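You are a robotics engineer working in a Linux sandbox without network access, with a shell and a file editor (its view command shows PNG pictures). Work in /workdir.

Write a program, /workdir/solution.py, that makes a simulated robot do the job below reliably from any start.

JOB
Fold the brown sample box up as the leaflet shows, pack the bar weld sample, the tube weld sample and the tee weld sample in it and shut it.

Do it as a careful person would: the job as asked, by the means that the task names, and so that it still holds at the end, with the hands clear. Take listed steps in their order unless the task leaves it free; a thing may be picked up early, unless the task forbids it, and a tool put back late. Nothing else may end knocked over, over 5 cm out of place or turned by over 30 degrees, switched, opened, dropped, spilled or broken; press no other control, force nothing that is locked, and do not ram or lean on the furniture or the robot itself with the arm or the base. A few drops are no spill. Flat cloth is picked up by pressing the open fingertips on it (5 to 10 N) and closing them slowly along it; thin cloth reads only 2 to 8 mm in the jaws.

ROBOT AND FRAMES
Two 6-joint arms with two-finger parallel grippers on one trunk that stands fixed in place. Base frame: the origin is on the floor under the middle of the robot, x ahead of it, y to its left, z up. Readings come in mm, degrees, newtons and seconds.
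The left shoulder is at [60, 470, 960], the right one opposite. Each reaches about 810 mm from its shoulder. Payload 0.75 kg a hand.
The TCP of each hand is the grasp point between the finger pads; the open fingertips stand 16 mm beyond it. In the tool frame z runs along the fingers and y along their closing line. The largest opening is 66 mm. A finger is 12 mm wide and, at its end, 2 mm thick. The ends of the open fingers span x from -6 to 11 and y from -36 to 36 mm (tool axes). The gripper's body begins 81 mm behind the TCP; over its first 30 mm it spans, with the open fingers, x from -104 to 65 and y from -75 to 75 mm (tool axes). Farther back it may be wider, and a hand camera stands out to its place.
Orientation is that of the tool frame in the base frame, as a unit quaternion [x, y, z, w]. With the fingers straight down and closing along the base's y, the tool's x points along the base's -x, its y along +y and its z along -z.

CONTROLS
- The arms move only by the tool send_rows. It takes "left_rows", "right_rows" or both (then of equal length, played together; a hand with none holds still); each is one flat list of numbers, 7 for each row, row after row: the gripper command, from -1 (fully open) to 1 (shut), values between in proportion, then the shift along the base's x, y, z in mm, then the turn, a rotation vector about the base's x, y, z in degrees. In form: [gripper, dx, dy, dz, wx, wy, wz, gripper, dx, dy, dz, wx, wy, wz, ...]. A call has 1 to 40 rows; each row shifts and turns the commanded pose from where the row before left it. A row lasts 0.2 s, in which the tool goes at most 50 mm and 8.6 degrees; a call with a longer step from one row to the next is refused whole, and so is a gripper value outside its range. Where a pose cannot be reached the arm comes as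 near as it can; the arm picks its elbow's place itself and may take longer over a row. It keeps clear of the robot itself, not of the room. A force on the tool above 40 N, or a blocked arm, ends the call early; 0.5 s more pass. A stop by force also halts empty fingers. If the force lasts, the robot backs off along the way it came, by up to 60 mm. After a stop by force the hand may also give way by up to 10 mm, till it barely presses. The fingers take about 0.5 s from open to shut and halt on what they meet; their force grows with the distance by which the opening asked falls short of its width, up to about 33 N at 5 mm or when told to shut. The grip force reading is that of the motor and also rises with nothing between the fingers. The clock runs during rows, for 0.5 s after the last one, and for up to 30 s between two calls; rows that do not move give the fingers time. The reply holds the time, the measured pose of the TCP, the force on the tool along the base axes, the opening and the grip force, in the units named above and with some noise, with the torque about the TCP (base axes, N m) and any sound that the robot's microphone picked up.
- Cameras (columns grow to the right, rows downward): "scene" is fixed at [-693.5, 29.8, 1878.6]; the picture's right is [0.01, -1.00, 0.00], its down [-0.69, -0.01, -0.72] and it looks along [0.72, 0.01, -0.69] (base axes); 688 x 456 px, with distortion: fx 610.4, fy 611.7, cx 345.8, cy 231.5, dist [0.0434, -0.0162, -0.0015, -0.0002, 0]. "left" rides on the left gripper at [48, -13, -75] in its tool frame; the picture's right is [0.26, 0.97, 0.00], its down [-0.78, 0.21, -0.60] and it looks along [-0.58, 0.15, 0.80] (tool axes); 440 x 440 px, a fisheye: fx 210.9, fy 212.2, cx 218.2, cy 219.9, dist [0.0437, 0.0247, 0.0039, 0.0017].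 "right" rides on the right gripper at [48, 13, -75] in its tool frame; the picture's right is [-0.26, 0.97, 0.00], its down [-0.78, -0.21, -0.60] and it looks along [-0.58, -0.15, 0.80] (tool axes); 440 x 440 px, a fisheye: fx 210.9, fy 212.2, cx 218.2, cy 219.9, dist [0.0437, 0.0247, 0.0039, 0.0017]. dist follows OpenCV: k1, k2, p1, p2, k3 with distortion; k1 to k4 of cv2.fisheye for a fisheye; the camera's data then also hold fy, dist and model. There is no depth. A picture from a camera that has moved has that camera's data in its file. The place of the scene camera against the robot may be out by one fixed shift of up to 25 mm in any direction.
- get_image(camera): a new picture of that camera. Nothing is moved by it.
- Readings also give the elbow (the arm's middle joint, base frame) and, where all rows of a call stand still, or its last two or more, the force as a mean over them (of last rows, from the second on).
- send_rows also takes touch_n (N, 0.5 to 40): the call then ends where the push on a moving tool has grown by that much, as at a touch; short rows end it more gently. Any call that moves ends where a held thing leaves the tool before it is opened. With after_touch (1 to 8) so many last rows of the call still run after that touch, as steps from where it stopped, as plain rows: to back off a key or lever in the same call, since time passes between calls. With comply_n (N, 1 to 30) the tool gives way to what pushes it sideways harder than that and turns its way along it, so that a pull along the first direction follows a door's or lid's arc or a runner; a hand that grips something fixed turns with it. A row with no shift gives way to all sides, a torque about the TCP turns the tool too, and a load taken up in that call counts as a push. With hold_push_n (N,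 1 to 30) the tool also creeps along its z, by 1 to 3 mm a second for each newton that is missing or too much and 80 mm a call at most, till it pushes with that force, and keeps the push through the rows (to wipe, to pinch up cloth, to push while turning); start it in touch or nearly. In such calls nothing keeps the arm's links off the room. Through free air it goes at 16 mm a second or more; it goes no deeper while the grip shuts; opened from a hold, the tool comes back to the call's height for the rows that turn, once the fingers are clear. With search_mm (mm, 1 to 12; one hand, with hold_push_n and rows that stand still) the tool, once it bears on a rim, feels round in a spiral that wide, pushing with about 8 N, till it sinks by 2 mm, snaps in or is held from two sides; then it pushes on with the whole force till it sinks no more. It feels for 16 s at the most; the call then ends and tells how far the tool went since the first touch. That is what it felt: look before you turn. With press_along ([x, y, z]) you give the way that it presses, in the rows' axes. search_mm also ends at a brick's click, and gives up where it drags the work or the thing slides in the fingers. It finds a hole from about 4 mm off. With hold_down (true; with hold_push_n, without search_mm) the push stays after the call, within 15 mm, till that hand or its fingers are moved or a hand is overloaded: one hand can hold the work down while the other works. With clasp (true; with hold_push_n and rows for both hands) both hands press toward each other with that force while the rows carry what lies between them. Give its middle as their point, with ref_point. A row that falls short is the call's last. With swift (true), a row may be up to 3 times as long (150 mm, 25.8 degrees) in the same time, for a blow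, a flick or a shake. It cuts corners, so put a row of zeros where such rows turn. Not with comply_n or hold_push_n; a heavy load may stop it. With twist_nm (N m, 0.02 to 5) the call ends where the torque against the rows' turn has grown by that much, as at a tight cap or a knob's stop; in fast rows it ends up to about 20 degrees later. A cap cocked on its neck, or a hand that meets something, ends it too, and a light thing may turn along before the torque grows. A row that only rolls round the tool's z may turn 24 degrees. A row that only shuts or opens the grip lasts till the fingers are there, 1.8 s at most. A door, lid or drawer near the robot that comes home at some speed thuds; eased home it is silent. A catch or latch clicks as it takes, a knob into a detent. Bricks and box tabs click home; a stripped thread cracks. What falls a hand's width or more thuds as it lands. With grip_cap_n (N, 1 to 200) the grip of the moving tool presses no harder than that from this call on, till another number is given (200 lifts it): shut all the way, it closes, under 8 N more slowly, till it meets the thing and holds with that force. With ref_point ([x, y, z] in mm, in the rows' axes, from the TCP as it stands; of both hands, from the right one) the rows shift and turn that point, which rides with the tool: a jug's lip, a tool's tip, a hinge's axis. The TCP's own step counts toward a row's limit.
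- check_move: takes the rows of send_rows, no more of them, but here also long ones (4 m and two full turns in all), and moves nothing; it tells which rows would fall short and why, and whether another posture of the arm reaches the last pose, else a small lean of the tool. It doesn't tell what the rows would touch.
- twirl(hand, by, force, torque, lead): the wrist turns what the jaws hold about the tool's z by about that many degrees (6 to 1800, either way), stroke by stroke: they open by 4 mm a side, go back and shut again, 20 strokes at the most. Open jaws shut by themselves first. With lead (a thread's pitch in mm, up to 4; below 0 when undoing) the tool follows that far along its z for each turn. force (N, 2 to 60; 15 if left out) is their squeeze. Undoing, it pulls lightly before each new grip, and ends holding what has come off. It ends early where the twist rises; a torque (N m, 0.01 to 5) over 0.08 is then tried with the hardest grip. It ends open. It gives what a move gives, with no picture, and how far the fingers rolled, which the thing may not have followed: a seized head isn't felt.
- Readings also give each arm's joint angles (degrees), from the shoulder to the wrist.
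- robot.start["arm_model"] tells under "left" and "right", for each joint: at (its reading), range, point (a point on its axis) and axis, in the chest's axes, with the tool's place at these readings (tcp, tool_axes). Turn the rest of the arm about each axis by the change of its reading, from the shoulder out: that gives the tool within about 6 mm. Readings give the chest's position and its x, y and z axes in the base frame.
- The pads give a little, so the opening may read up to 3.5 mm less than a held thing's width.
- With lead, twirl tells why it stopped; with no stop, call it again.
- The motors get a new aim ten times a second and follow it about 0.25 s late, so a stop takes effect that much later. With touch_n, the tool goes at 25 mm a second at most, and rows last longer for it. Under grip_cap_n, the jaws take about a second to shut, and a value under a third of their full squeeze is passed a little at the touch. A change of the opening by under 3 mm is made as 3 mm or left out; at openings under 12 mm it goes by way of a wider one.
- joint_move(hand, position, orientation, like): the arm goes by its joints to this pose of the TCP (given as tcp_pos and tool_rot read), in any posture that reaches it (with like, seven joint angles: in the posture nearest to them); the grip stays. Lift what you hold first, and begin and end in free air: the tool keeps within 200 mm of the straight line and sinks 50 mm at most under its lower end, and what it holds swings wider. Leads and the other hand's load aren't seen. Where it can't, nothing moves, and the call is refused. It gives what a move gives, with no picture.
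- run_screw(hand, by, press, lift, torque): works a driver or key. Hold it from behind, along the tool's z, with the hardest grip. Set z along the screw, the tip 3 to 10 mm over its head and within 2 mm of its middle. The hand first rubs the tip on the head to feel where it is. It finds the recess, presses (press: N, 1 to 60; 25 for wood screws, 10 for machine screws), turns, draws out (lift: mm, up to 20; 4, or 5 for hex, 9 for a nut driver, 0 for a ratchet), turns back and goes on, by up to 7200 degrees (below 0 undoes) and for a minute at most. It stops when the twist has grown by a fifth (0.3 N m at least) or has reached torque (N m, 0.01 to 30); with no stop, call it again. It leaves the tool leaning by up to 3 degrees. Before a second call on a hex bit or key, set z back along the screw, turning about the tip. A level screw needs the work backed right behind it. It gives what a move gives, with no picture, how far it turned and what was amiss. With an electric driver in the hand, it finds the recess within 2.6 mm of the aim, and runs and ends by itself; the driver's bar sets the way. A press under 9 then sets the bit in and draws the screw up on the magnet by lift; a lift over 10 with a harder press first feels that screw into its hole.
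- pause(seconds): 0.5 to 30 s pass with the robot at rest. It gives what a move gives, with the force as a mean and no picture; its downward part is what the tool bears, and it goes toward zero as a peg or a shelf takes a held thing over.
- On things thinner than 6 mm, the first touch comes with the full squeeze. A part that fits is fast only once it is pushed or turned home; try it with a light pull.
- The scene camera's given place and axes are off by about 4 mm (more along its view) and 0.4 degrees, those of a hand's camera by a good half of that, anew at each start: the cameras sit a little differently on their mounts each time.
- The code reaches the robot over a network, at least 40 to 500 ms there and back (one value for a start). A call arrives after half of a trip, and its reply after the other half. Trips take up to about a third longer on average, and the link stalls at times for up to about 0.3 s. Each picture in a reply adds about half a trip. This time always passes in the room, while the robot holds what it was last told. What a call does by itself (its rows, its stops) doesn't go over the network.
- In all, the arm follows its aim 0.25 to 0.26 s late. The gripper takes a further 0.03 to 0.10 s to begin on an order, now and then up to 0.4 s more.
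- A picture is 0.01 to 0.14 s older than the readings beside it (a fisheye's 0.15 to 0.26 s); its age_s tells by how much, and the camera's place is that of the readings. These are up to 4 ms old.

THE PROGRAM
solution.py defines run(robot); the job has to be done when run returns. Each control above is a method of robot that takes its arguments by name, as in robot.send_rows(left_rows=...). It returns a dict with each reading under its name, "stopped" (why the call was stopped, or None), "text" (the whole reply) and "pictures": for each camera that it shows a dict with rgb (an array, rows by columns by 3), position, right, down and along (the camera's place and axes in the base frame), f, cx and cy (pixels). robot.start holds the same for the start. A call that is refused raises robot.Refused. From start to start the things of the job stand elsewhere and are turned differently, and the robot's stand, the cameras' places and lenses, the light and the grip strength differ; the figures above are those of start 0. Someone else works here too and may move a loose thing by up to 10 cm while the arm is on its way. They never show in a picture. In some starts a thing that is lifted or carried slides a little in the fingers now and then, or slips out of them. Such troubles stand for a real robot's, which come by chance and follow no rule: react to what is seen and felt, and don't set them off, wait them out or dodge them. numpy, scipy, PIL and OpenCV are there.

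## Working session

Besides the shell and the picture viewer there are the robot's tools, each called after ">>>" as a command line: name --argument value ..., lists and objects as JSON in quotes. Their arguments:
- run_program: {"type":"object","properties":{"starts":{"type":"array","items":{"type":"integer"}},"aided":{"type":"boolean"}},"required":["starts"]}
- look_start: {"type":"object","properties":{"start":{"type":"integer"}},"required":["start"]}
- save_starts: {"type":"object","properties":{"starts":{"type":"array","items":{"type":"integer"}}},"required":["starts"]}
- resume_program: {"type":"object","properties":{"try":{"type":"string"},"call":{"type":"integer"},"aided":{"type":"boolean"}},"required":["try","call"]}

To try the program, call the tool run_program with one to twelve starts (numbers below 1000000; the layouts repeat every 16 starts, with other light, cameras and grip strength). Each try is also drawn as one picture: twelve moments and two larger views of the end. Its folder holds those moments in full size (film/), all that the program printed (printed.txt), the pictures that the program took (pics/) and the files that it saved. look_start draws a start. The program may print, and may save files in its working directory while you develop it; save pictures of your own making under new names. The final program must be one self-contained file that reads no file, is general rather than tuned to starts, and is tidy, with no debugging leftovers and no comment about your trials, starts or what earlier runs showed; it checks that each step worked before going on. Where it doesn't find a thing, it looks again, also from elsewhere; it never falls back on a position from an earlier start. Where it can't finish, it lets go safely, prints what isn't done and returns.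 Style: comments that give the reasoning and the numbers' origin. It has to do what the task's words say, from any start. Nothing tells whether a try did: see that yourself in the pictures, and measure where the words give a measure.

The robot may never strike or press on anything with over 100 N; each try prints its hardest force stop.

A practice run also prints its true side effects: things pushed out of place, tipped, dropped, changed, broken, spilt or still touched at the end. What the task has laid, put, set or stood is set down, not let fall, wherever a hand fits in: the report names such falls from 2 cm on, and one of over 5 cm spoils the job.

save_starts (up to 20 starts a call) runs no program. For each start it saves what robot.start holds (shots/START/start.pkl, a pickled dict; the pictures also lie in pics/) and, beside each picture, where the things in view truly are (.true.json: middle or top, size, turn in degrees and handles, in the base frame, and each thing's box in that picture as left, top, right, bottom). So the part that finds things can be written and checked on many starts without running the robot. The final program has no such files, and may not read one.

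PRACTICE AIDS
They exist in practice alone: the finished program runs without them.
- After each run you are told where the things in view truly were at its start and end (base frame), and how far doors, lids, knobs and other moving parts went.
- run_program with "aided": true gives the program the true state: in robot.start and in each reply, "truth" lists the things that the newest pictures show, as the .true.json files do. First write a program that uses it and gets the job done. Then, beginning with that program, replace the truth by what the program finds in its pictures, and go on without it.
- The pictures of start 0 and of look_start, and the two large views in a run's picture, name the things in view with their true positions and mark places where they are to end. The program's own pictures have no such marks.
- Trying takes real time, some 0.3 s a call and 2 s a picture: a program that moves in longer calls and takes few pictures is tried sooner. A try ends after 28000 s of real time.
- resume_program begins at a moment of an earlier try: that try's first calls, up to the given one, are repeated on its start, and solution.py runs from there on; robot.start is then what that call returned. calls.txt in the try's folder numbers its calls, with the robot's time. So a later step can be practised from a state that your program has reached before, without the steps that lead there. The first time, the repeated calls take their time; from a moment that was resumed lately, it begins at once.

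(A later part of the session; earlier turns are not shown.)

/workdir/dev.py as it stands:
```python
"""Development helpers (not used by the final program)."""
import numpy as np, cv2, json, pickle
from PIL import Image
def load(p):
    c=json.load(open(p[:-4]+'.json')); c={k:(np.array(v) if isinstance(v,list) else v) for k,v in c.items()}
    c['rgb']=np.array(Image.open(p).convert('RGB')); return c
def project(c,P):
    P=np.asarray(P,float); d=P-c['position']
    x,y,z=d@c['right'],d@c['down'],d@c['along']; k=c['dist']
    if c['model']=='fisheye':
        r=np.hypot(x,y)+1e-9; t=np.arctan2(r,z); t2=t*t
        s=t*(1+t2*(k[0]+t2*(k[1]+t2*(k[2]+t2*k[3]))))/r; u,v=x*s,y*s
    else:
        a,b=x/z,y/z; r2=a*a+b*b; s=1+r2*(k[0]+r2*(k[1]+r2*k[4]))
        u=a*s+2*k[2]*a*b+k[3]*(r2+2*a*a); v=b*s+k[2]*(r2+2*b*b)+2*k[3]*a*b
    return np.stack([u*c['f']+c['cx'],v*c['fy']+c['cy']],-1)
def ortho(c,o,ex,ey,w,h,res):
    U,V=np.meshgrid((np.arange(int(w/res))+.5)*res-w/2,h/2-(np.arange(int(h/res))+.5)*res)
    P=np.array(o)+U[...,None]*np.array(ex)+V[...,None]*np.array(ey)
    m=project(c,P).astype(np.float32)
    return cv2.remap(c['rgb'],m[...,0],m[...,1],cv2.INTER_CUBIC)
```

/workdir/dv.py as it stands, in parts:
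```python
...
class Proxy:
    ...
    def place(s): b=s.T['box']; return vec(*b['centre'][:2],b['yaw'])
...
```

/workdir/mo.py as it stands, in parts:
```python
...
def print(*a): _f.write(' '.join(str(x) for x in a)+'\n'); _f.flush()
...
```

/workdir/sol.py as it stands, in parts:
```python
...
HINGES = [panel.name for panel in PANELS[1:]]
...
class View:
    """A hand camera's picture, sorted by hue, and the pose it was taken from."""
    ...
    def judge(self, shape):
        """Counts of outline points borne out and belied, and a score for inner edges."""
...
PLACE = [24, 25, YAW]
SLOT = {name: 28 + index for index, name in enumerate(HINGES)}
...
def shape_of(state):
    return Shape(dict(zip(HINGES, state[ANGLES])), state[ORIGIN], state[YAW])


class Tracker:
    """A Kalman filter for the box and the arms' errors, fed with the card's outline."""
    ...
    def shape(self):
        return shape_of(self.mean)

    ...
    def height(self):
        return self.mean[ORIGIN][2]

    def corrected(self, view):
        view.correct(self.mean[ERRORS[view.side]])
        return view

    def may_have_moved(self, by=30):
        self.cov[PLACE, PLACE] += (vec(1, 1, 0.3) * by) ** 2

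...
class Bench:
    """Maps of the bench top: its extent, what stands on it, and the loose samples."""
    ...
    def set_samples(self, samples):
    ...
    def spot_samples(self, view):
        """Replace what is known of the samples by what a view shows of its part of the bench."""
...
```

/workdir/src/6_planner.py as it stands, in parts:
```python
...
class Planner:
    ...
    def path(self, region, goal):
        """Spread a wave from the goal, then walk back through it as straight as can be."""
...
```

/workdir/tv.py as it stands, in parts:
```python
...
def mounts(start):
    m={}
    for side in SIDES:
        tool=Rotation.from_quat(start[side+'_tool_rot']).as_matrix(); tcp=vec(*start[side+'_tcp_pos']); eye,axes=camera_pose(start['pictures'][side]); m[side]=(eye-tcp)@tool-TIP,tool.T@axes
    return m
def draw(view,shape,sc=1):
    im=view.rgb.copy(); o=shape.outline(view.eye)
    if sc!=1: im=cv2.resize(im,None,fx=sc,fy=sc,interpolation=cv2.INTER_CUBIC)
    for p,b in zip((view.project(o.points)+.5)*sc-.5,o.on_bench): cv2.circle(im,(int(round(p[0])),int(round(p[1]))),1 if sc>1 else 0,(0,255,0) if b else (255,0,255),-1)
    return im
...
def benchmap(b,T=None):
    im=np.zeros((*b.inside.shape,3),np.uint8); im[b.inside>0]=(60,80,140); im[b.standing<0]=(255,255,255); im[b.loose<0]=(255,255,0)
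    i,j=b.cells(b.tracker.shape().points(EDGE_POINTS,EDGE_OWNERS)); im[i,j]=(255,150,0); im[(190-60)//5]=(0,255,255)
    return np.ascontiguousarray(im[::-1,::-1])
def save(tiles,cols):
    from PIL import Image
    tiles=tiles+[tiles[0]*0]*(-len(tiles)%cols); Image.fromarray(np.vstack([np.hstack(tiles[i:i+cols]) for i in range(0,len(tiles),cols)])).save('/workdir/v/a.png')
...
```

```bash
cd /workdir && cat ops.py | head -120; ./o 049_start4 trace | sed -n 110,330p | grep -v "travel\|view_of\|confirm:"
```

```text
from mo import *
def drag(b,h,src,dst):
    R=frame(-Z,np.cross(Z,src-SH[h.h])); h.fly(src+Z*20,R,66); h.play([(src+Z*3,R),(src,R,None,-Z*8)],10,tag=None)
    h.play([(dst,R,None,-Z*8+unit(dst-src)*3)],15,tag='drag'); p,_=h.pose(); h.play([(A(*p[:2],src[2]+2),R),(A(*p[:2],src[2]+40),R)],tag=None)
def grasp(b,h,P,n,L,t0,top=57,hold=6,face=True,first=50):
    """P on the crease (table level), n outward; returns True when the panel is held by its faces"""
    ax=np.cross(n,Z); R0=frame(-Z,n); sg=h.turn([(P,rv(ax,l)@R0) for l in (-3,25,top)]); R0=R0*[sg,sg,1]
    S,N=(15,18) if t0<6 else (12,15)
    def at(d,l,g,cmd,F=0,up=0): R=rv(ax,l)@R0; return P-n*d+R[:,1]*sg*g/2+Z*(3+up+2*max(0,sin(l))),R,cmd,-Z*F
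    def roll(l0,l1,F=N,tag='roll',g1=None):
        g=h.gap+2; g1=g if g1 is None else g1; m=int(np.ceil(abs(l1-l0)/5.5))
        return h.play([at(2,l0+(l1-l0)*t,g+(g1-g)*t,floor,F) for t in np.arange(1,m+1)/m],tag=tag and f'{tag} {l1}')
    g=L*cos(t0)+4; W=min(66,g+10); l=-3.2
    h.fly(*at(7,l,W,W,0,4)[:3],height=740+30+L*sin(t0)); h.fix(); h.play([at(7,l,W,W,N)],n=3,tag='land')
    h.play([at(4,l,g,0,N)],n=4,tag='close',grip_cap_n=S)
    l1=28 if t0<6 else first if t0<40 else 25
    ok=roll(l,l1); l=l1
    if ok and face and t0>22:
        if h.gap>6: roll(l,0,N*.7,'back',3); l=0
        if h.gap<12:
            h.play([(None,None,0,h.F)],tag=None,grip_cap_n=22); roll(l,top,8); b.wait(hold); print('held',b.angles()); roll(top,0,3,'back'); return True
    if ok and not face and t0>6: b.wait(hold); print('held',b.angles())
    if ok and l>15: roll(l,15,6,'back'); l=15
    g=h.gap; W=min(66,L+10); h.play([at(4,l,(g+W)/2,(g+W)/2,0,3),at(7,l,W,W,0,8),at(7,l,W,W,0,14),at(7,-3,W,W,0,75)],tag='open',grip_cap_n=200)
    return False
def fold(b,h,name,P,n,L,**kw):
    for k in range(6):
        B,R=b.box(); t0=b.T[name]['now']
        if grasp(b,h,B(*P,0),R@n,L,t0,**kw): return
        b.pic(h.h)
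    raise RuntimeError('fold failed')
def carry(b,h,x,y,yaw):
    B,R=b.box(); p,Rt=h.pose(); o=B(0,0,0); d=yaw-b.T['box']['yaw']; m=int(max(abs(d)/6,np.hypot(x-o[0],y-o[1])/25,1))+1
    h.play([(o+(A(x,y,740)-o)*t+rz(d*t)@(p-o)+Z*2*(t<1),rz(d*t)@Rt) for t in np.arange(1,m+1)/m],tag='carry')
def leave(b,h,g=14,up=60):
    p,R=h.aimed(); h.play([(p+Z*3,R),(p+Z*3,R,g),(p+Z*3,R,g),(p+Z*up,R,g)],tag='leave',grip_cap_n=200)
def hold(b,h,p,z,y,N=18):
    R=frame(z,y); sg=h.turn([(p,R)]); R=R*[sg,sg,1]; h.fly(p+Z*8,R,0); h.fix(2); h.play([(p,R,0,-Z*N)],n=3,tag='hold')
def ear(b,h,sx,sy,side,top=148,hold=4,r=36,depth=22):
    B,Rb=b.box(); up=Rb@A(sx*cos(side),0,sin(side)); d=Rb@Y*sy; H=B(sx*91.5,sy*78.3,1.5)+up*(47-depth); ax=up*sx*sy
    R0=frame(-up,np.cross(up,d)); at=lambda a,R0:(H+rv(ax,a)@d*r,rv(ax,a)@R0)
    sg=h.turn([at(a,R0) for a in (0,50,100,top)]); R0=R0*[sg,sg,1]; p,R=at(0,R0)
    h.fly(p+up*35,R,26); h.play([(p,R)],15,tag=None); h.play([(p,R,0)],n=3,tag='grip',grip_cap_n=25)
    h.play([at(a,R0) for a in np.linspace(0,top,20)[1:]],astep=9,tag='ear'); b.wait(hold); print('held',b.angles())
    h.play([at(a,R0) for a in np.linspace(top,95,8)[1:]],astep=9,tag=None); leave(b,h,14,45)
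def park(b,h):
    sg=1 if h.h=='left' else -1; h.fly(A(360,sg*440,1000),DOWN,66)
class Cut:
    """vertical plane across a hinge: u inward from P, z above the table, lean>0 puts the body inward"""
    def __init__(s,h,P,n,keys):
        s.P,s.n,s.ax,s.R0,s.sg=P,n,np.cross(n,Z),frame(-Z,n),1
        s.sg=h.turn([s.at(u,z,l)[:2] for u,z,l in keys])
    def at(s,u,z,l,g=0,ref=0,cmd=None,F=(0,0)):
        """ref +1: the inner tip is at (u,z); -1: the outer tip"""
        R=rv(s.ax,l)@s.R0
        return s.P-s.n*u+Z*z+R[:,1]*ref*g/2,R*[s.sg,s.sg,1],(g if cmd is None else cmd),-s.n*F[0]+Z*F[1]
def finish(b,h,P,n,L,t0,top=150,k=.01,link=0,hold=6,depth=13,N=10):
    rho=L-depth; e=lambda t:A(-cos(t),sin(t)); m=lambda t:A(-sin(t),-cos(t))
    pt=lambda t:A(0,1.5)+link*e(t/2)+rho*e(t)
    force=lambda t:-m(t)*k*min(max(t-t0,0),(16.8 if link else 8.4)+.34*t)*1000/rho-e(t)*N
    c=Cut(h,P,n,[(*pt(t0),t0-90),(*pt(110),20),(*pt(135),42)])
    h.fly(*c.at(*(pt(t0)+e(t0)*30),t0-90,26)[:3]); h.play([c.at(*pt(t0),t0-90,26)],15,tag=None); h.fix()
    h.play([c.at(*pt(t0),t0-90,0)],n=3,tag='grip',grip_cap_n=25)
    h.play([c.at(*pt(t),t-90,0,F=force(t)) for t in np.linspace(t0,132,11)],tag='roll')
    fr=[]
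    for s in np.linspace(0,1,7)[1:]:
        t=132+(top-132)*s; fr.append(c.at(*(pt(t)+1.5*m(t)),42-6*s,3+13*s,-1,F=force(t)+e(t)*N*s*.5))
    h.play(fr,tag='push',grip_cap_n=200); b.wait(hold); print('held',b.angles())
    h.play([c.at(*(pt(t)+2*m(t)),min(36,t-90),16,-1,F=force(t)*.3+e(t)*N*.3) for t in np.linspace(top,95,7)[1:]]+[c.at(*(pt(92)+e(92)*40+2*m(92)),2,16,-1)],tag='back')
def take(b,h,sx,y=0,depth=25):
    B,R=b.box(); t=b.T['right side' if sx>0 else 'left side']['now']; e=A(-cos(t),sin(t)); pt=A(0,1.5)+(48.5-depth)*e
    c=Cut(h,B(sx*91.5,y,0),R@X*sx,[(*pt,t-90)])
    h.fly(*c.at(*(pt+e*40),t-90,26)[:3]); h.play([c.at(*pt,t-90,26)],15,tag=None); h.play([c.at(*pt,t-90,0)],n=3,tag=None,grip_cap_n=25)
def release(b,h,g=14):
    p,R=h.aimed(); h.play([(p,R,g),(p,R,g),(p,R,g),(p-R[:,2]*45,R,g)],tag='leave',grip_cap_n=200)
NM={1:'right',-1:'left'}
def ear(b,h,sx,sy,top=148,hold=4,r=36,depth=22):
    side=b.T[NM[sx]+' side']['now']; a0=b.T[NM[sx]+(' back' if sy>0 else ' front')+' ear']['now']
    B,Rb=b.box(); up=Rb@A(sx*cos(side),0,sin(side)); d=Rb@Y*sy; H=B(sx*91.5,sy*78.3,1.5)+up*(47-depth); ax=up*sx*sy
    R0=frame(-up,np.cross(up,d)); at=lambda a,R0:(H+rv(ax,a)@d*r,rv(ax,a)@R0)
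    sg=h.turn([at(a,R0) for a in (a0,50,100,top)]); R0=R0*[sg,sg,1]; p,R=at(a0,R0)
    h.fly(p+up*35,R,26); h.play([(p,R)],15,tag=None); h.fix(1.5); h.play([(p,R,0)],n=3,tag='grip',grip_cap_n=25)
    h.play([at(a,R0) for a in np.linspace(a0,top,21)[1:]],astep=9,tag='ear'); b.wait(hold); print('held',b.angles())
    h.play([at(a,R0) for a in np.linspace(top,90,8)[1:]],astep=9,tag=None); release(b,h)
def fold2(b,h,ang,P,n,L,**kw):
    for k in range(6):
        B,R=b.box()
        if grasp(b,h,B(*P,0),R@n,L,ang(),**kw): return
        b.pic(h.h)
    raise RuntimeError('fold failed')
def pinch(b,h,P,n,span,t0,top=48,hold=4,face=True,S2=18,d=7,floor=0):
    """span: how far the panel's edge lies outside the hinge; True when it ends held by its faces"""
    c=Cut(h,P,n,[(4,3,-3),(2,4,25),(2,5,top)]); S,N=(14,18) if t0<6 else (12,15)
    at=lambda u,l,g,cmd,F=0,up=0:c.at(u,3+up+2*max(0,sin(l)),l,g,1,cmd,(0,-F))
    def roll(l0,l1,F=N,tag='roll',g1=None):
        g=h.gap+2; g1=g if g1 is None else g1; m=int(np.ceil(abs(l1-l0)/5.5))
        return h.play([at(2,l0+(l1-l0)*t,g+(g1-g)*t,floor,F) for t in np.arange(1,m+1)/m],tag=tag and f'{tag} {l1}')
    W=min(66,span+14); l=-3.2; d=min(d,(W-span)/2)
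    h.fly(*at(d,l,W,W,0,4)[:3],height=740+95); h.fix(); h.play([at(d,l,W,W,N)],n=3,tag=None)
    h.play([at(4,l,span+4,floor,N)],n=4,tag='close',grip_cap_n=S)
    ok=roll(l,26); l=26
    if ok and (h.gap>.6*span or t0>15):
        ok=top==l or roll(l,top); l=top
        if ok and face and t0>18:
            h.play([(None,None,0,h.F)],tag=None,grip_cap_n=S2)
            if h.gap>10: roll(l,0,N*.7,'back',3); l=0
            if h.gap<12:
                if l<top: roll(l,top,8)
                b.wait(hold); print('held',b.angles()); roll(top,0,3,'back'); release(b,h); return True
        elif ok:
            if not face and t0>18 and not floor: h.play([(None,None,0,h.F)],n=3,tag='squeeze',grip_cap_n=S2)
            b.wait(hold); print('held',b.angles())
    if ok and l>12: roll(l,12,4,None); l=12
    g=h.gap+2; h.play([at(2,l,g,floor,0,2)],n=1,tag=None); h.play([at(3,l,g+10,g+10,0,6),at(4,l,W,W,0,8),at(6,l,W,W,0,12),at(6,-3,W,W,0,85)],tag='open',grip_cap_n=200)
    return False
def chain(fw,wt,iw,rho,off=1.5):
    e=lambda t:A(-cos(t),sin(t)); a=fw+wt+iw
    return A(0,1.5)+48.1*e(fw)+6.9*e(fw+wt)+rho*e(a)+off*A(-sin(a),-cos(a)),a
def rollover(b,h):
    B,R=b.box(); s0=[b.T[k]['now'] for k in ('front wall','wall top','inner wall')]
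#  confirm @399,282,71 e3,1,1 ls=1(+10)
91 come:1132 l e-2,3,1 F-2,-2,5 g61.9 
92 trim:321 l e4,0,-1 F1,3,4 g61.9 
93 trim:321 l e-0,2,-1 F3,4,1 g61.9 
94 pinch:1250 l e-1,1,0 F3,5,23 g61.5 
95 pinch:1251 l e-4,2,-0 F-2,2,11 g46.9 @=399,280,71
96 roll:1243 l e-4,2,-1 F-4,-4,16 g44.5 ls=28 @=399,281,71
97 roll:1243 l e6,4,-17 F-0,-0,3 g0.0 ls=7 @=397,279,70
98 pinch:1255 
99 roll:1243 l e-2,2,-1 F1,3,1 g0.0 @=399,282,71
100 pinch:1258 l e9,-3,-1 F8,10,14 g62.2 @=405,291,71
101 pinch:1259 l e-3,-0,-2 F0,-0,-6 g61.9 
#   look 103 @405,291,71 e3,1,1 ls=7(+10)
# [103] 218s ls#6
#  hands [('l', '-92,0,0', -1)] 71
#  confirm @405,291,71 e3,1,1 ls=7(+6)
106 come:1132 l e-4,2,2 F-1,-2,4 g60.9 
107 trim:321 l e3,-1,-1 F-1,-1,3 g60.9 
108 trim:321 l e3,2,-4 F-4,-8,-4 g60.9 
109 pinch:1250 l e2,2,-0 F3,1,24 g60.2 
110 pinch:1251 l e-2,2,-0 F-4,-4,15 g52.0 @=405,288,71
111 roll:1243 l e0,2,-3 F-2,-1,18 g44.9 ls=34 @=405,290,71
112 roll:1243 l e-2,2,-2 F-2,8,24 g44.2 ls=56
113 pinch:1255 
114 roll:1243 l e-5,2,3 F1,8,15 g35.0 ls=23 @=406,293,71
115 pinch:1258 l e-2,0,0 F2,6,11 g60.9 ls=16 @=408,296,71
116 pinch:1259 l e-1,-1,-2 F2,1,-6 g61.2 ls=23 @=408,297,71
#   look 118 @408,297,71 e4,0,1 ls=23(+1)
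# [118] 247s ls#7
#  hands [('l', '-92,0,0', -1)] 60
#  confirm @408,297,71 e4,1,1 ls=23(-0)
121 come:1132 l e-1,1,-0 F-2,-2,4 g25.8 
122 trim:321 l e1,1,-1 F2,4,2 g25.8 
123 trim:321 l e0,0,-1 F-4,-4,-2 g25.8 
124 overbend:1308 l e2,0,4 F-0,3,8 g8.8 ls=28 @=408,295,71
125 overbend:1309 l e-2,-1,2 F-9,-10,-5 g2.0 ls=57 @=409,296,71t1
126 overbend:1312 l e1,1,-1 F-1,9,13 g2.0 ls=132 @=409,298,71
127 overbend:1314 l e-6,1,2 F-2,-5,5 g17.3 ls=137 lbe=-3 lfe=-3
128 overbend:1316 ls=139 lbe=-6 lfe=-6
129 overbend:1318 l e1,-1,1 F1,0,-6 g23.8 ls=82 lbe=-1 lfe=-1 @=411,306,70
#   unexplained 131 (55,)
#   unexplained 131 (150,)
#   look 133 @411,306,70 e4,1,0 ls=82(+1)
# [133] 284s rs#1
#   move l 411,310,70 > 381,175,100
#  confirm @411,306,70 e3,1,0 rs=1(-1)
136 come:1132 l e-1,-1,3 F-1,-2,4 g25.8 
137 trim:321 l e1,-1,-1 F-1,-2,3 g25.8 
138 trim:321 l e1,0,-1 F-1,-5,-1 g25.8 
139 grip:1136 l e1,0,-1 F-0,-4,-0 g2.0 @=412,307,70
140 carry:1173 l e3,1,-1 F9,12,6 g2.0 @=383,176,99
141 let_go:1146 l e2,-0,-4 F4,1,3 g19.7 
142 let_go:1147 l e1,3,-6 F-1,-1,-6 g19.7 
#   look 144 @383,176,99 e3,-2,1 rs=1(-1)
#  hands [('l', '92,0,0', 1)] 56
#  confirm @383,176,99 e2,-2,1 rs=1(-1)
147 come:1132 l e1,0,3 F-2,-1,4 g62.9 
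148 trim:321 l e1,-0,-1 F-0,-2,4 g62.9 
149 trim:321 l e-0,1,-1 F-1,-2,-0 g62.9 
150 pinch:1250 l e1,2,-0 F4,2,25 g62.9 
151 pinch:1251 l e1,2,-0 F10,8,29 g53.4 @=383,179,100
152 roll:1243 l e1,1,-1 F1,1,0 g50.3 stopped in row 6 (left hand): the force on the tool passed its limit at 40 N (th rs=10 @=384,175,99
# ! 152 To fold up the right side: stopped in row 6 (left hand): the force on the tool passed its limit at 40 N (the readings are from after the stop); the commanded pose is now the measured one; looking again.
153 withdraw:1811 l e-1,-2,2 F7,4,9 g64.9 @=385,168,99
154 withdraw:1812 l e-9,-2,-0 F1,0,-5 g66.0 @=386,165,98
155 regain_command:229 
#   look 157 @386,165,98 e4,-2,0 rs=10(+2)
# [157] 333s rs#2
#  hands [('l', '92,0,0', 1)] 58
#  confirm @386,165,98 e3,-2,0 rs=10(+1)
160 come:1132 l e-0,2,1 F-2,-2,4 g61.9 
161 trim:321 l e1,2,-2 F2,3,2 g61.9 
162 trim:321 l e-0,-1,-1 F3,3,-2 g61.9 
163 pinch:1250 l e1,-0,0 F3,7,24 g61.9 
164 pinch:1251 l e4,-1,-0 F9,6,22 g48.3 @=387,170,99
165 roll:1243 l e3,-1,-2 F11,10,25 g46.9 rs=40
166 roll:1243 l e4,-2,-3 F13,9,25 g44.2 rs=61
167 pinch:1255 @=387,169,99
168 roll:1243 l e3,-4,3 F-3,-2,8 g36.4 rs=27 @=388,163,98
169 pinch:1258 l e-3,-3,-0 F-6,-2,-1 g62.6 @=388,162,98
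170 pinch:1259 l e-1,-4,1 F-6,-7,-3 g62.6 
#   look 172 @388,162,98 e3,-2,-0 rs=26(+1)
# [172] 363s rs#3
#  hands [('l', '92,0,0', 1)] 43
#  confirm @388,162,98 e3,-2,-0 rs=26(+1)
175 come:1132 l e1,2,-2 F3,5,5 g25.8 
176 trim:321 l e1,1,-2 F2,1,-4 g25.8 
177 trim:321 l e-0,-1,1 F1,1,-4 g25.8 
178 overbend:1308 l e-4,-3,7 F1,3,4 g6.8 rs=33 @=389,163,97
179 overbend:1309 l e1,-2,2 F2,1,-6 g2.0 rs=58 @=389,162,97
180 overbend:1312 l e-3,-2,0 F9,4,12 g2.0 rs=132 @=389,161,98
181 overbend:1314 l e0,-2,-1 F-8,-5,1 g17.0 @=390,149,97
182 overbend:1316 
183 overbend:1318 l e-0,-2,2 F-1,3,-6 g24.1 rs=74 @=393,135,95
#   unexplained 185 (55,)
#   unexplained 185 (150,)
#   look 187 @393,135,95 e9,6,-0 rs=74(+7)
# [187] 398s rs#4
#  hands [('l', '92,0,0', 1)] 45
#  confirm @393,135,95 e8,3,-0 rs=74(+6)
190 come:1132 l e-0,1,-1 F4,4,4 g25.8 
191 trim:321 l e-1,0,-2 F0,-1,-3 g25.8 
192 trim:321 l e-0,0,-0 F-3,-3,-6 g25.8 
193 overbend:1308 l e-0,-1,1 F-2,-2,1 g2.0 rs=81 @=392,139,94
194 overbend:1309 l e0,-1,1 F-3,-5,-1 g2.0 @=393,140,94
195 overbend:1312 l e2,-2,-1 F11,7,14 g2.0 rs=135 @=393,144,95
196 overbend:1314 l e3,-2,0 F-9,-6,5 g17.3 rs=138 rbe=-4 rfe=-4 @=394,128,94
197 overbend:1316 
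198 overbend:1318 l e2,1,-2 F-0,1,-6 g24.1 rs=80 rbe=-1 rfe=-1 @=397,120,93 tub=552,-6,750,-60
#   look 200 @397,120,93 e10,1,-0 rs=80(+10)
# [200] 427s lbe#1
#  hands [('r', '0,0,0', 1), ('l', '62,-162,0', 1)] 1
#  confirm @397,120,93 e8,-1,0 lbe=-1(-1) rs=80(+9)
203 come:1132 l e0,1,-3 F-1,-2,4 g0.0 
204 trim:321 l e1,0,-1 F-11,-19,-6 g0.0 
205 trim:321 l e0,-0,1 F5,7,-2 g0.0 
206 hold_down:1151 l e1,0,-1 F3,5,24 g0.0 
#  confirm @397,120,93 e4,-2,0 lbe=-1(-0) rs=80(+8)
209 come:1132 r e-2,1,-1 F-10,6,2 g29.9 
210 trim:321 r e1,0,-1 F-4,2,1 g29.9 
211 trim:321 r e2,1,-1 F2,-1,-2 g29.9 
212 grip:1136 r e1,1,-1 F3,-3,1 g2.0 ls=78
213 act:1374 r e1,1,0 F15,-12,-5 g2.0 lbe=148 @=397,120,92
214 act:1375 @=397,120,92t1
215 act:1376 r e1,1,-1 F9,-6,-5 g2.0 lbe=88 @=397,120,92
216 let_go:1146 r e1,0,-1 F8,-4,-4 g16.0 lbe=86
217 let_go:1147 r e-2,-3,-1 F15,-9,-4 g16.0 
218 act:1378 l e0,-1,-2 F1,-0,-5 g0.0 @=396,121,93
#   look 220 @396,121,93 e5,-0,-0 lbe=86(-5)
# [220] 474s rbe#1
#   move l 396,126,93 > 411,141,183
#  confirm @396,121,93 e7,-1,0 rbe=-1(-0)
224 come:1132 l e-1,2,-3 F0,-0,3 g25.8 
225 trim:321 l e0,1,-1 F-8,-9,-6 g25.8 
226 trim:321 l e2,0,-0 F-0,1,-5 g25.8 
227 grip:1136 l e1,-0,1 F-2,-2,-0 g2.0 lfe=1 rs=86 @=396,125,93
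228 carry:1173 l e0,0,1 F7,7,2 g2.0 @=407,135,180 bar=546,-127,748,85
229 let_go:1146 l e-3,-1,0 F3,-4,3 g20.1 rs=81 @=409,135,179
230 let_go:1147 l e0,-2,-1 F1,-1,-6 g20.1 
#   look 232 @409,135,179 e-1,-3,1 rbe=-1(-1)
#  hands [('l', '0,0,0', 1), ('r', '0,245,0', 1)] 33
#  confirm @409,135,179 e-2,-4,1 rbe=-1(-1)
235 come:1132 r e-1,1,-2 F-1,-2,3 g0.0 
236 trim:321 r e0,1,-3 F-10,-7,-6 g0.0 
237 trim:321 r e1,1,-0 F-4,-5,-5 g0.0 
238 hold_down:1151 r e1,2,2 F2,2,29 g0.0 
#  confirm @409,135,179 e-2,-3,1 rbe=-1(+0)
241 come:1132 l e3,-2,-2 F9,-15,8 g29.6 
242 trim:321 l e1,-1,-2 F11,-20,7 g29.6 @=409,135,180
243 trim:321 l e1,-1,-2 F10,-18,3 g29.6 
244 grip:1136 l e0,-1,-1 F11,-22,2 g2.0 rs=83 rbe=-3
245 act:1374 l e1,5,-1 F-6,10,-6 g2.0 rbe=145 @=403,133,-179 bar=549,-127,748,84
246 act:1375 
247 act:1376 l e2,4,-0 F7,-10,2 g2.0 rbe=87
248 let_go:1146 l e1,5,-1 F-0,-0,2 g15.6 rbe=84
249 let_go:1147 l e-3,2,-2 F0,-0,-5 g15.6 
250 act:1378 r e1,-1,1 F1,1,-7 g0.0 rs=81 @=402,132,-179
#   look 252 @402,132,-179 e-2,-3,1 rbe=84(+0)
# stop
# end 252 554s cpu13 ls=78 bw=-1 fw=1 lbe=86 lfe=1 wt=-0 rs=81 iw=0 rbe=84 rfe=-1 lid=0 lw=0 rw=0 flap=1
```

```bash
cd /workdir && cat > pv.py <<'E'
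"""view harness pictures with the tracker's state before them: pv.py RUN idx..."""
from tv import *
def get(run):
    return pickle.load(open(glob.glob(f'/workdir/runs/{run}*/pics.pkl')[0],'rb'))
def item(mounts,pics,i):
    n,cam,p,T,tr=pics[i]; t=Tracker(); t.__dict__.update(pickle.loads(tr)); v=View(cam,p,mounts[cam]); v.rgb=p['rgb']; return t.corrected(v),t,T
def tstate(t,T):
    s=t.mean.copy(); b=T['box']; s[PLACE]=*b['centre'][:2],b['yaw']
    for n in HINGES:
        if n in T and 'now' in T[n]: s[SLOT[n]]=T[n]['now']
    return s
if __name__=='__main__':
    m,pics=get(sys.argv[1]); tiles=[]
    for i in sys.argv[2:]:
        v,t,T=item(m,pics,int(i)); after=item(m,pics,int(i)+1)[1] if int(i)+1<len(pics) else t
        tiles.append(draw(after.corrected(v),after.shape()))
    save(tiles,min(3,len(tiles)))
E
python3 - <<'E'
import sys; sys.path.insert(0,'/workdir')
from pv import *
m,pics=get('049_start4')
for i in range(14,len(pics)):
    v,t,T=item(m,pics,i); print(i,pics[i][0],pics[i][1][0],t.mean[:12],f'{t.height():.1f}',t.mean[12:18])
E
python3 pv.py 049_start4 13 14 26 27 34 35
```

```text
14 38 l [ 0.4 -0.2  0.3  0.4  0.   4.3 -0.6  0.3 -0.9 -0.1  0.1  0.1] 740.8 [ 0.3 -0.3 -0.4  0.5 -0.7  5.1]
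15 47 l [ 0.4 -0.1  0.2  0.4  0.   4.3 -0.6  0.4 -0.7 -0.1  0.1  0.1] 740.7 [ 0.3 -0.3 -0.4  0.5 -0.7  5.1]
16 49 l [ 0.4 -0.1  0.2  0.4  0.   4.3 -0.5  0.4 -0.6 -0.1  0.1  0.1] 740.6 [ 0.3 -0.3 -0.4  0.5 -0.7  5.1]
17 60 l [ 0.4 -0.1  0.2  0.4  0.   4.3 -0.5  0.5 -0.6 -0.1  0.1  0.1] 740.6 [ 0.3 -0.3 -0.4  0.5 -0.7  5.1]
18 62 l [ 0.3 -0.1  0.2  0.4  0.   4.3 -0.5  0.5 -0.5 -0.1  0.1  0.1] 740.5 [ 0.3 -0.3 -0.4  0.5 -0.7  5.1]
19 73 l [ 0.3 -0.1  0.2  0.4  0.   4.3 -0.5  0.5 -0.5 -0.1  0.1  0.1] 740.5 [ 0.3 -0.3 -0.4  0.5 -0.7  5.1]
20 75 l [ 0.3 -0.1  0.2  0.4  0.   4.3 -0.5  0.5 -0.4 -0.1  0.1  0.1] 740.5 [ 0.3 -0.3 -0.4  0.5 -0.7  5.1]
21 88 l [ 0.3 -0.1  0.2  0.4  0.   4.3 -0.4  0.6 -0.4 -0.1  0.1  0.1] 740.5 [ 0.3 -0.3 -0.4  0.5 -0.7  5.1]
22 90 l [ 0.3 -0.1  0.2  0.4  0.   4.3 -0.4  0.6 -0.4 -0.1  0.1  0.1] 740.4 [ 0.3 -0.3 -0.4  0.5 -0.7  5.1]
23 103 l [ 0.3 -0.1  0.2  0.4  0.   4.3 -0.4  0.6 -0.4 -0.1  0.1  0.1] 740.4 [ 0.3 -0.3 -0.4  0.5 -0.7  5.1]
24 105 l [ 0.3 -0.1  0.2  0.4  0.   4.3 -0.4  0.6 -0.3 -0.1  0.1  0.1] 740.4 [ 0.3 -0.3 -0.4  0.5 -0.7  5.1]
25 118 l [ 0.3 -0.1  0.2  0.4  0.   4.3 -0.4  0.7 -0.3 -0.1  0.1  0.1] 740.4 [ 0.3 -0.3 -0.4  0.5 -0.7  5.1]
26 120 l [ 0.3 -0.1  0.2  0.4  0.   4.3 -0.4  0.6 -0.2 -0.1  0.1  0.1] 740.4 [ 0.3 -0.3 -0.4  0.5 -0.7  5.1]
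27 131 l [ 0.3 -0.1  0.2  0.4  0.   4.3 -0.4  0.6 -0.2 -0.1  0.1  0.1] 740.4 [ 0.3 -0.3 -0.4  0.5 -0.7  5.1]
28 133 l [ 0.3 -0.1  0.2  0.4  0.   4.3 -0.4  0.6 -0.2 -0.1  0.1  0.1] 740.4 [ 0.3 -0.3 -0.4  0.5 -0.7  5.1]
29 135 l [ 0.3 -0.1  0.2  0.4  0.1  4.3 -0.4  0.6 -0.2 -0.1  0.1  0.1] 740.3 [ 0.3 -0.3 -0.4  0.5 -0.7  5.1]
30 144 l [ 0.3 -0.1  0.1  0.4  0.1  4.3 -0.5  0.5  0.1 -0.1  0.1  0.1] 740.2 [ 0.3 -0.2 -0.4  0.5 -0.7  5.1]
31 146 l [ 0.3 -0.1  0.1  0.4  0.1  4.3 -0.4  0.6  0.  -0.1  0.1  0.1] 740.2 [ 0.3 -0.2 -0.4  0.5 -0.7  5.1]
32 157 l [ 0.3 -0.1  0.1  0.4  0.1  4.3 -0.4  0.6  0.  -0.1  0.1  0.1] 740.2 [ 0.3 -0.2 -0.4  0.5 -0.7  5.1]
33 159 l [ 0.3 -0.1  0.1  0.4  0.1  4.3 -0.4  0.6  0.  -0.1  0.1  0.1] 740.2 [ 0.3 -0.2 -0.4  0.5 -0.7  5.1]
34 172 l [ 0.3 -0.1  0.1  0.4  0.1  4.3 -0.4  0.7  0.  -0.1  0.1  0.1] 740.2 [ 0.3 -0.2 -0.4  0.5 -0.7  5.1]
35 174 l [ 0.3 -0.1  0.1  0.4  0.1  4.3 -0.4  0.7  0.  -0.1  0.1  0.1] 740.2 [ 0.3 -0.2 -0.4  0.5 -0.7  5.1]
36 185 l [ 0.3 -0.1  0.1  0.4  0.1  4.3 -0.4  0.6 -0.  -0.1  0.1  0.1] 740.3 [ 0.3 -0.3 -0.4  0.5 -0.7  5.1]
37 187 l [ 0.3 -0.1  0.1  0.4  0.1  4.3 -0.4  0.6 -0.  -0.1  0.1  0.1] 740.3 [ 0.3 -0.3 -0.4  0.5 -0.7  5.1]
38 189 l [ 0.4 -0.1  0.2  0.4  0.   4.4 -0.2  0.5 -0.3 -0.1  0.1  0.1] 740.5 [ 0.3 -0.3 -0.4  0.6 -0.7  5.1]
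39 200 l [ 0.4 -0.1  0.1  0.4  0.1  4.4 -0.3  0.6 -0.1 -0.1  0.1  0.1] 740.4 [ 0.3 -0.3 -0.4  0.6 -0.7  5.1]
40 202 l [ 0.4 -0.   0.1  0.4  0.1  4.4 -0.3  0.5 -0.  -0.1  0.1  0.1] 740.2 [ 0.3 -0.2 -0.4  0.6 -0.7  5.1]
41 208 r [ 0.4 -0.   0.1  0.4  0.1  4.4 -0.3  0.3  0.  -0.1  0.1  0.1] 740.2 [ 0.3 -0.2 -0.4  0.6 -0.7  5.1]
42 220 r [ 0.4 -0.1  0.1  0.4  0.1  4.4 -0.5  0.4 -0.2 -0.1  0.1  0.1] 740.6 [ 0.3 -0.2 -0.5  0.6 -0.7  5. ]
43 223 l [ 0.4 -0.1  0.1  0.4  0.1  4.4 -0.5  0.5 -0.3 -0.1  0.1  0.1] 740.6 [ 0.3 -0.2 -0.4  0.6 -0.7  5. ]
44 232 l [ 0.4 -0.1  0.1  0.4  0.1  4.3 -0.6  0.4 -0.3 -0.1  0.1  0.1] 740.6 [ 0.3 -0.2 -0.5  0.6 -0.7  5. ]
45 234 r [ 0.4 -0.1  0.1  0.4  0.1  4.4 -0.5  0.4 -0.3 -0.1  0.1  0.1] 740.5 [ 0.3 -0.2 -0.5  0.6 -0.7  5. ]
46 240 l [ 0.4 -0.1  0.1  0.4  0.1  4.4 -0.5  0.4 -0.3 -0.1  0.1  0.1] 740.6 [ 0.3 -0.2 -0.5  0.7 -0.7  4.9]
47 252 l [ 0.4 -0.1  0.1  0.4  0.1  4.4 -0.5  0.4 -0.3 -0.1  0.1  0.1] 740.6 [ 0.3 -0.2 -0.5  0.7 -0.7  4.9]
```

View /workdir/v/a.png

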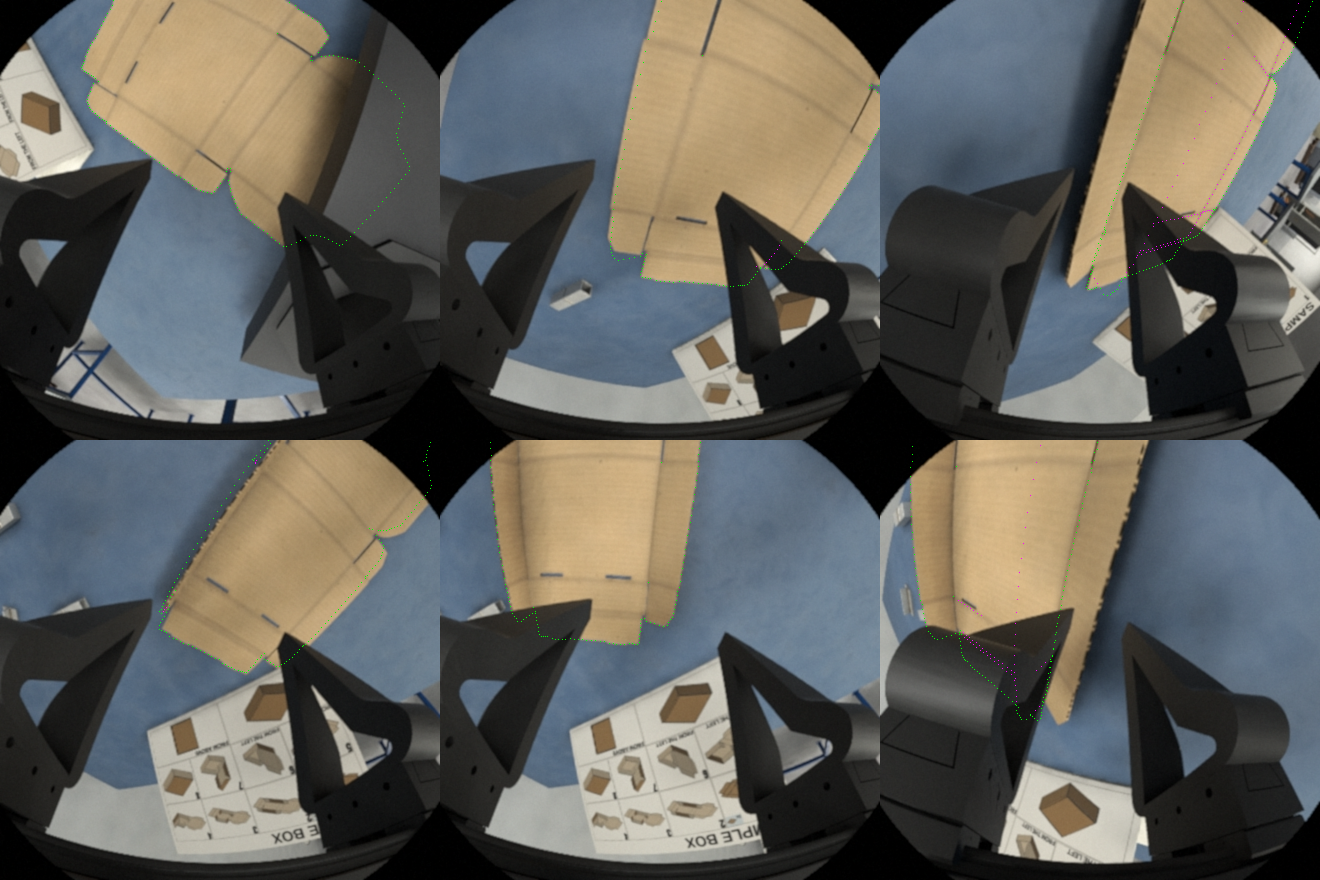

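```bash
cd /workdir && python3 - <<'E'
from pv import *
m,pics=get('049_start4'); tiles=[]
for i in (27,36,37,39):
    v,t,T=item(m,pics,i); print(i,t.outcomes,t.place(),T['box']['centre'],T['box']['yaw'])
    t.may_have_moved(0); sc,j,sur,st,sp=t.fit(v,t.outcomes[0],55); print(sc,j,sur,st[PLACE],st[ANGLES][:2]); tiles.append(draw(v,shape_of(st),2)[:560,:880]); t.corrected(v); print(' true',v.judge(shape_of(tstate(t,T))))
save(tiles,2)
E
```

```text
27 [{'left side': 85.6}] [408.6 300.6  71.7] [411.0, 306.0, 741.0] 70.0
17.5471830368042 (np.int64(37), np.int64(24), np.float32(4.547183)) 1.369420492404018 [407.6 305.7  69.9] [-0.2 89. ]
 true (np.int64(62), np.int64(10), np.float32(-0.36232898))
36 [{'right side': 85.6}] [389.3 165.5  97.8] [393.0, 135.0, 742.0] 95.0
22.662078857421875 (np.int64(22), np.int64(11), np.float32(11.662079)) 14.227937458237045 [388.9 147.2  94.7] [86.8 78.7]
 true (np.int64(26), np.int64(14), np.float32(3.4845757))
37 [{'right side': 85.6}] [389.3 165.5  97.8] [393.0, 135.0, 742.0] 95.0
116.3072110414505 (np.int64(116), np.int64(1), np.float32(1.307211)) 2.4466638760920025 [386.6 143.7  94.6] [81.2 81.9]
 true (np.int64(47), np.int64(43), np.float32(4.7809863))
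39 [{'right side': 89.56}] [389.1 142.7  94.8] [397.0, 120.0, 742.0] 93.0
67.38580799102783 (np.int64(68), np.int64(10), np.float32(9.385808)) 9.34678892318409 [395.3 129.8  92.8] [89.8 77.8]
 true (np.int64(27), np.int64(10), np.float32(2.33504))
```

View /workdir/v/a.png

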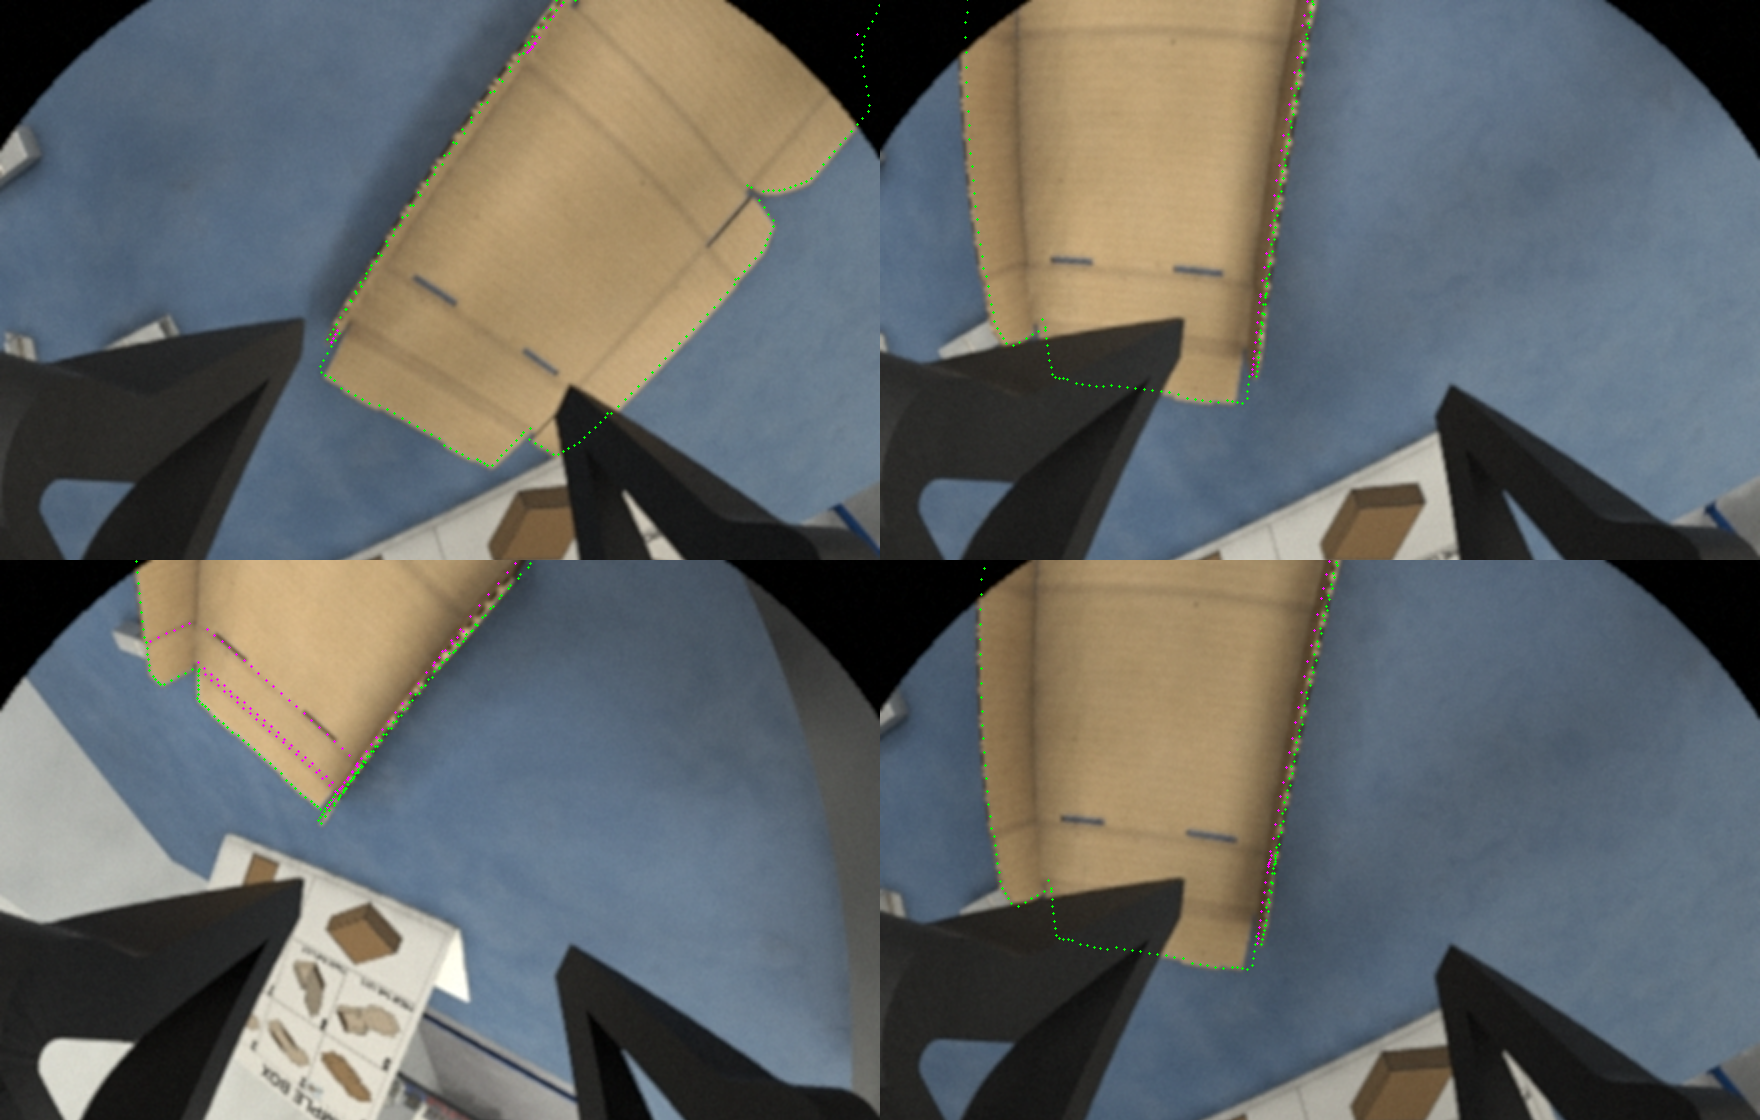

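```bash
cd /workdir && nproc && python3 - <<'E'
from pv import *
tiles=[]
for r in ('049_start4','049_start2'):
    m,pics=get(r); t=item(m,pics,14)[1]; T=item(m,pics,14)[2]; views=[item(m,pics,i)[0] for i in range(14)]
    b=Bench(t,views); b.set_samples([])
    for i,v in enumerate(views):
        s=b.spot_samples(v); print(r,i,v.side[0],[np.r_[k.centre,k.heading,k.length,k.width].round().astype(int).tolist() for k in s],len(b.samples))
    tiles.append(cv2.resize(benchmap(b),(440,244)))
    tiles[-1]=np.vstack([tiles[-1],np.zeros((196,440,3),np.uint8)])
    tiles+= [views[i].rgb for i in (3,4)]
save(tiles,3)
E
```

```text
2
049_start4 0 l [] 0
049_start4 1 l [[554, -1, 120, 98, 24]] 1
049_start4 2 l [] 1
049_start4 3 r [] 1
049_start4 4 r [] 0
049_start4 5 r [] 0
049_start4 6 r [] 0
049_start4 7 r [] 0
049_start4 8 r [] 0
049_start4 9 r [] 0
049_start4 10 l [[557, -3, 132, 113, 36]] 1
049_start4 11 l [] 1
049_start4 12 l [[556, -3, 121, 127, 24], [588, -111, 179, 65, 17]] 2
049_start4 13 l [] 2
049_start2 0 l [] 0
049_start2 1 l [] 0
049_start2 2 l [] 0
049_start2 3 r [] 0
049_start2 4 r [[461, -242, 153, 71, 39], [606, -248, -179, 77, 30], [626, -154, 70, 89, 32]] 3
049_start2 5 r [] 3
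049_start2 6 r [] 3
049_start2 7 r [] 3
049_start2 8 r [[505, 312, 173, 132, 15]] 4
049_start2 9 r [[500, 314, 173, 134, 13]] 4
049_start2 10 l [] 4
049_start2 11 l [[629, -153, 86, 85, 61]] 4
049_start2 12 l [[467, -230, 143, 73, 49], [609, -244, 176, 71, 51], [629, -153, 77, 96, 34]] 4
049_start2 13 l [[465, -229, 123, 83, 54]] 4
```

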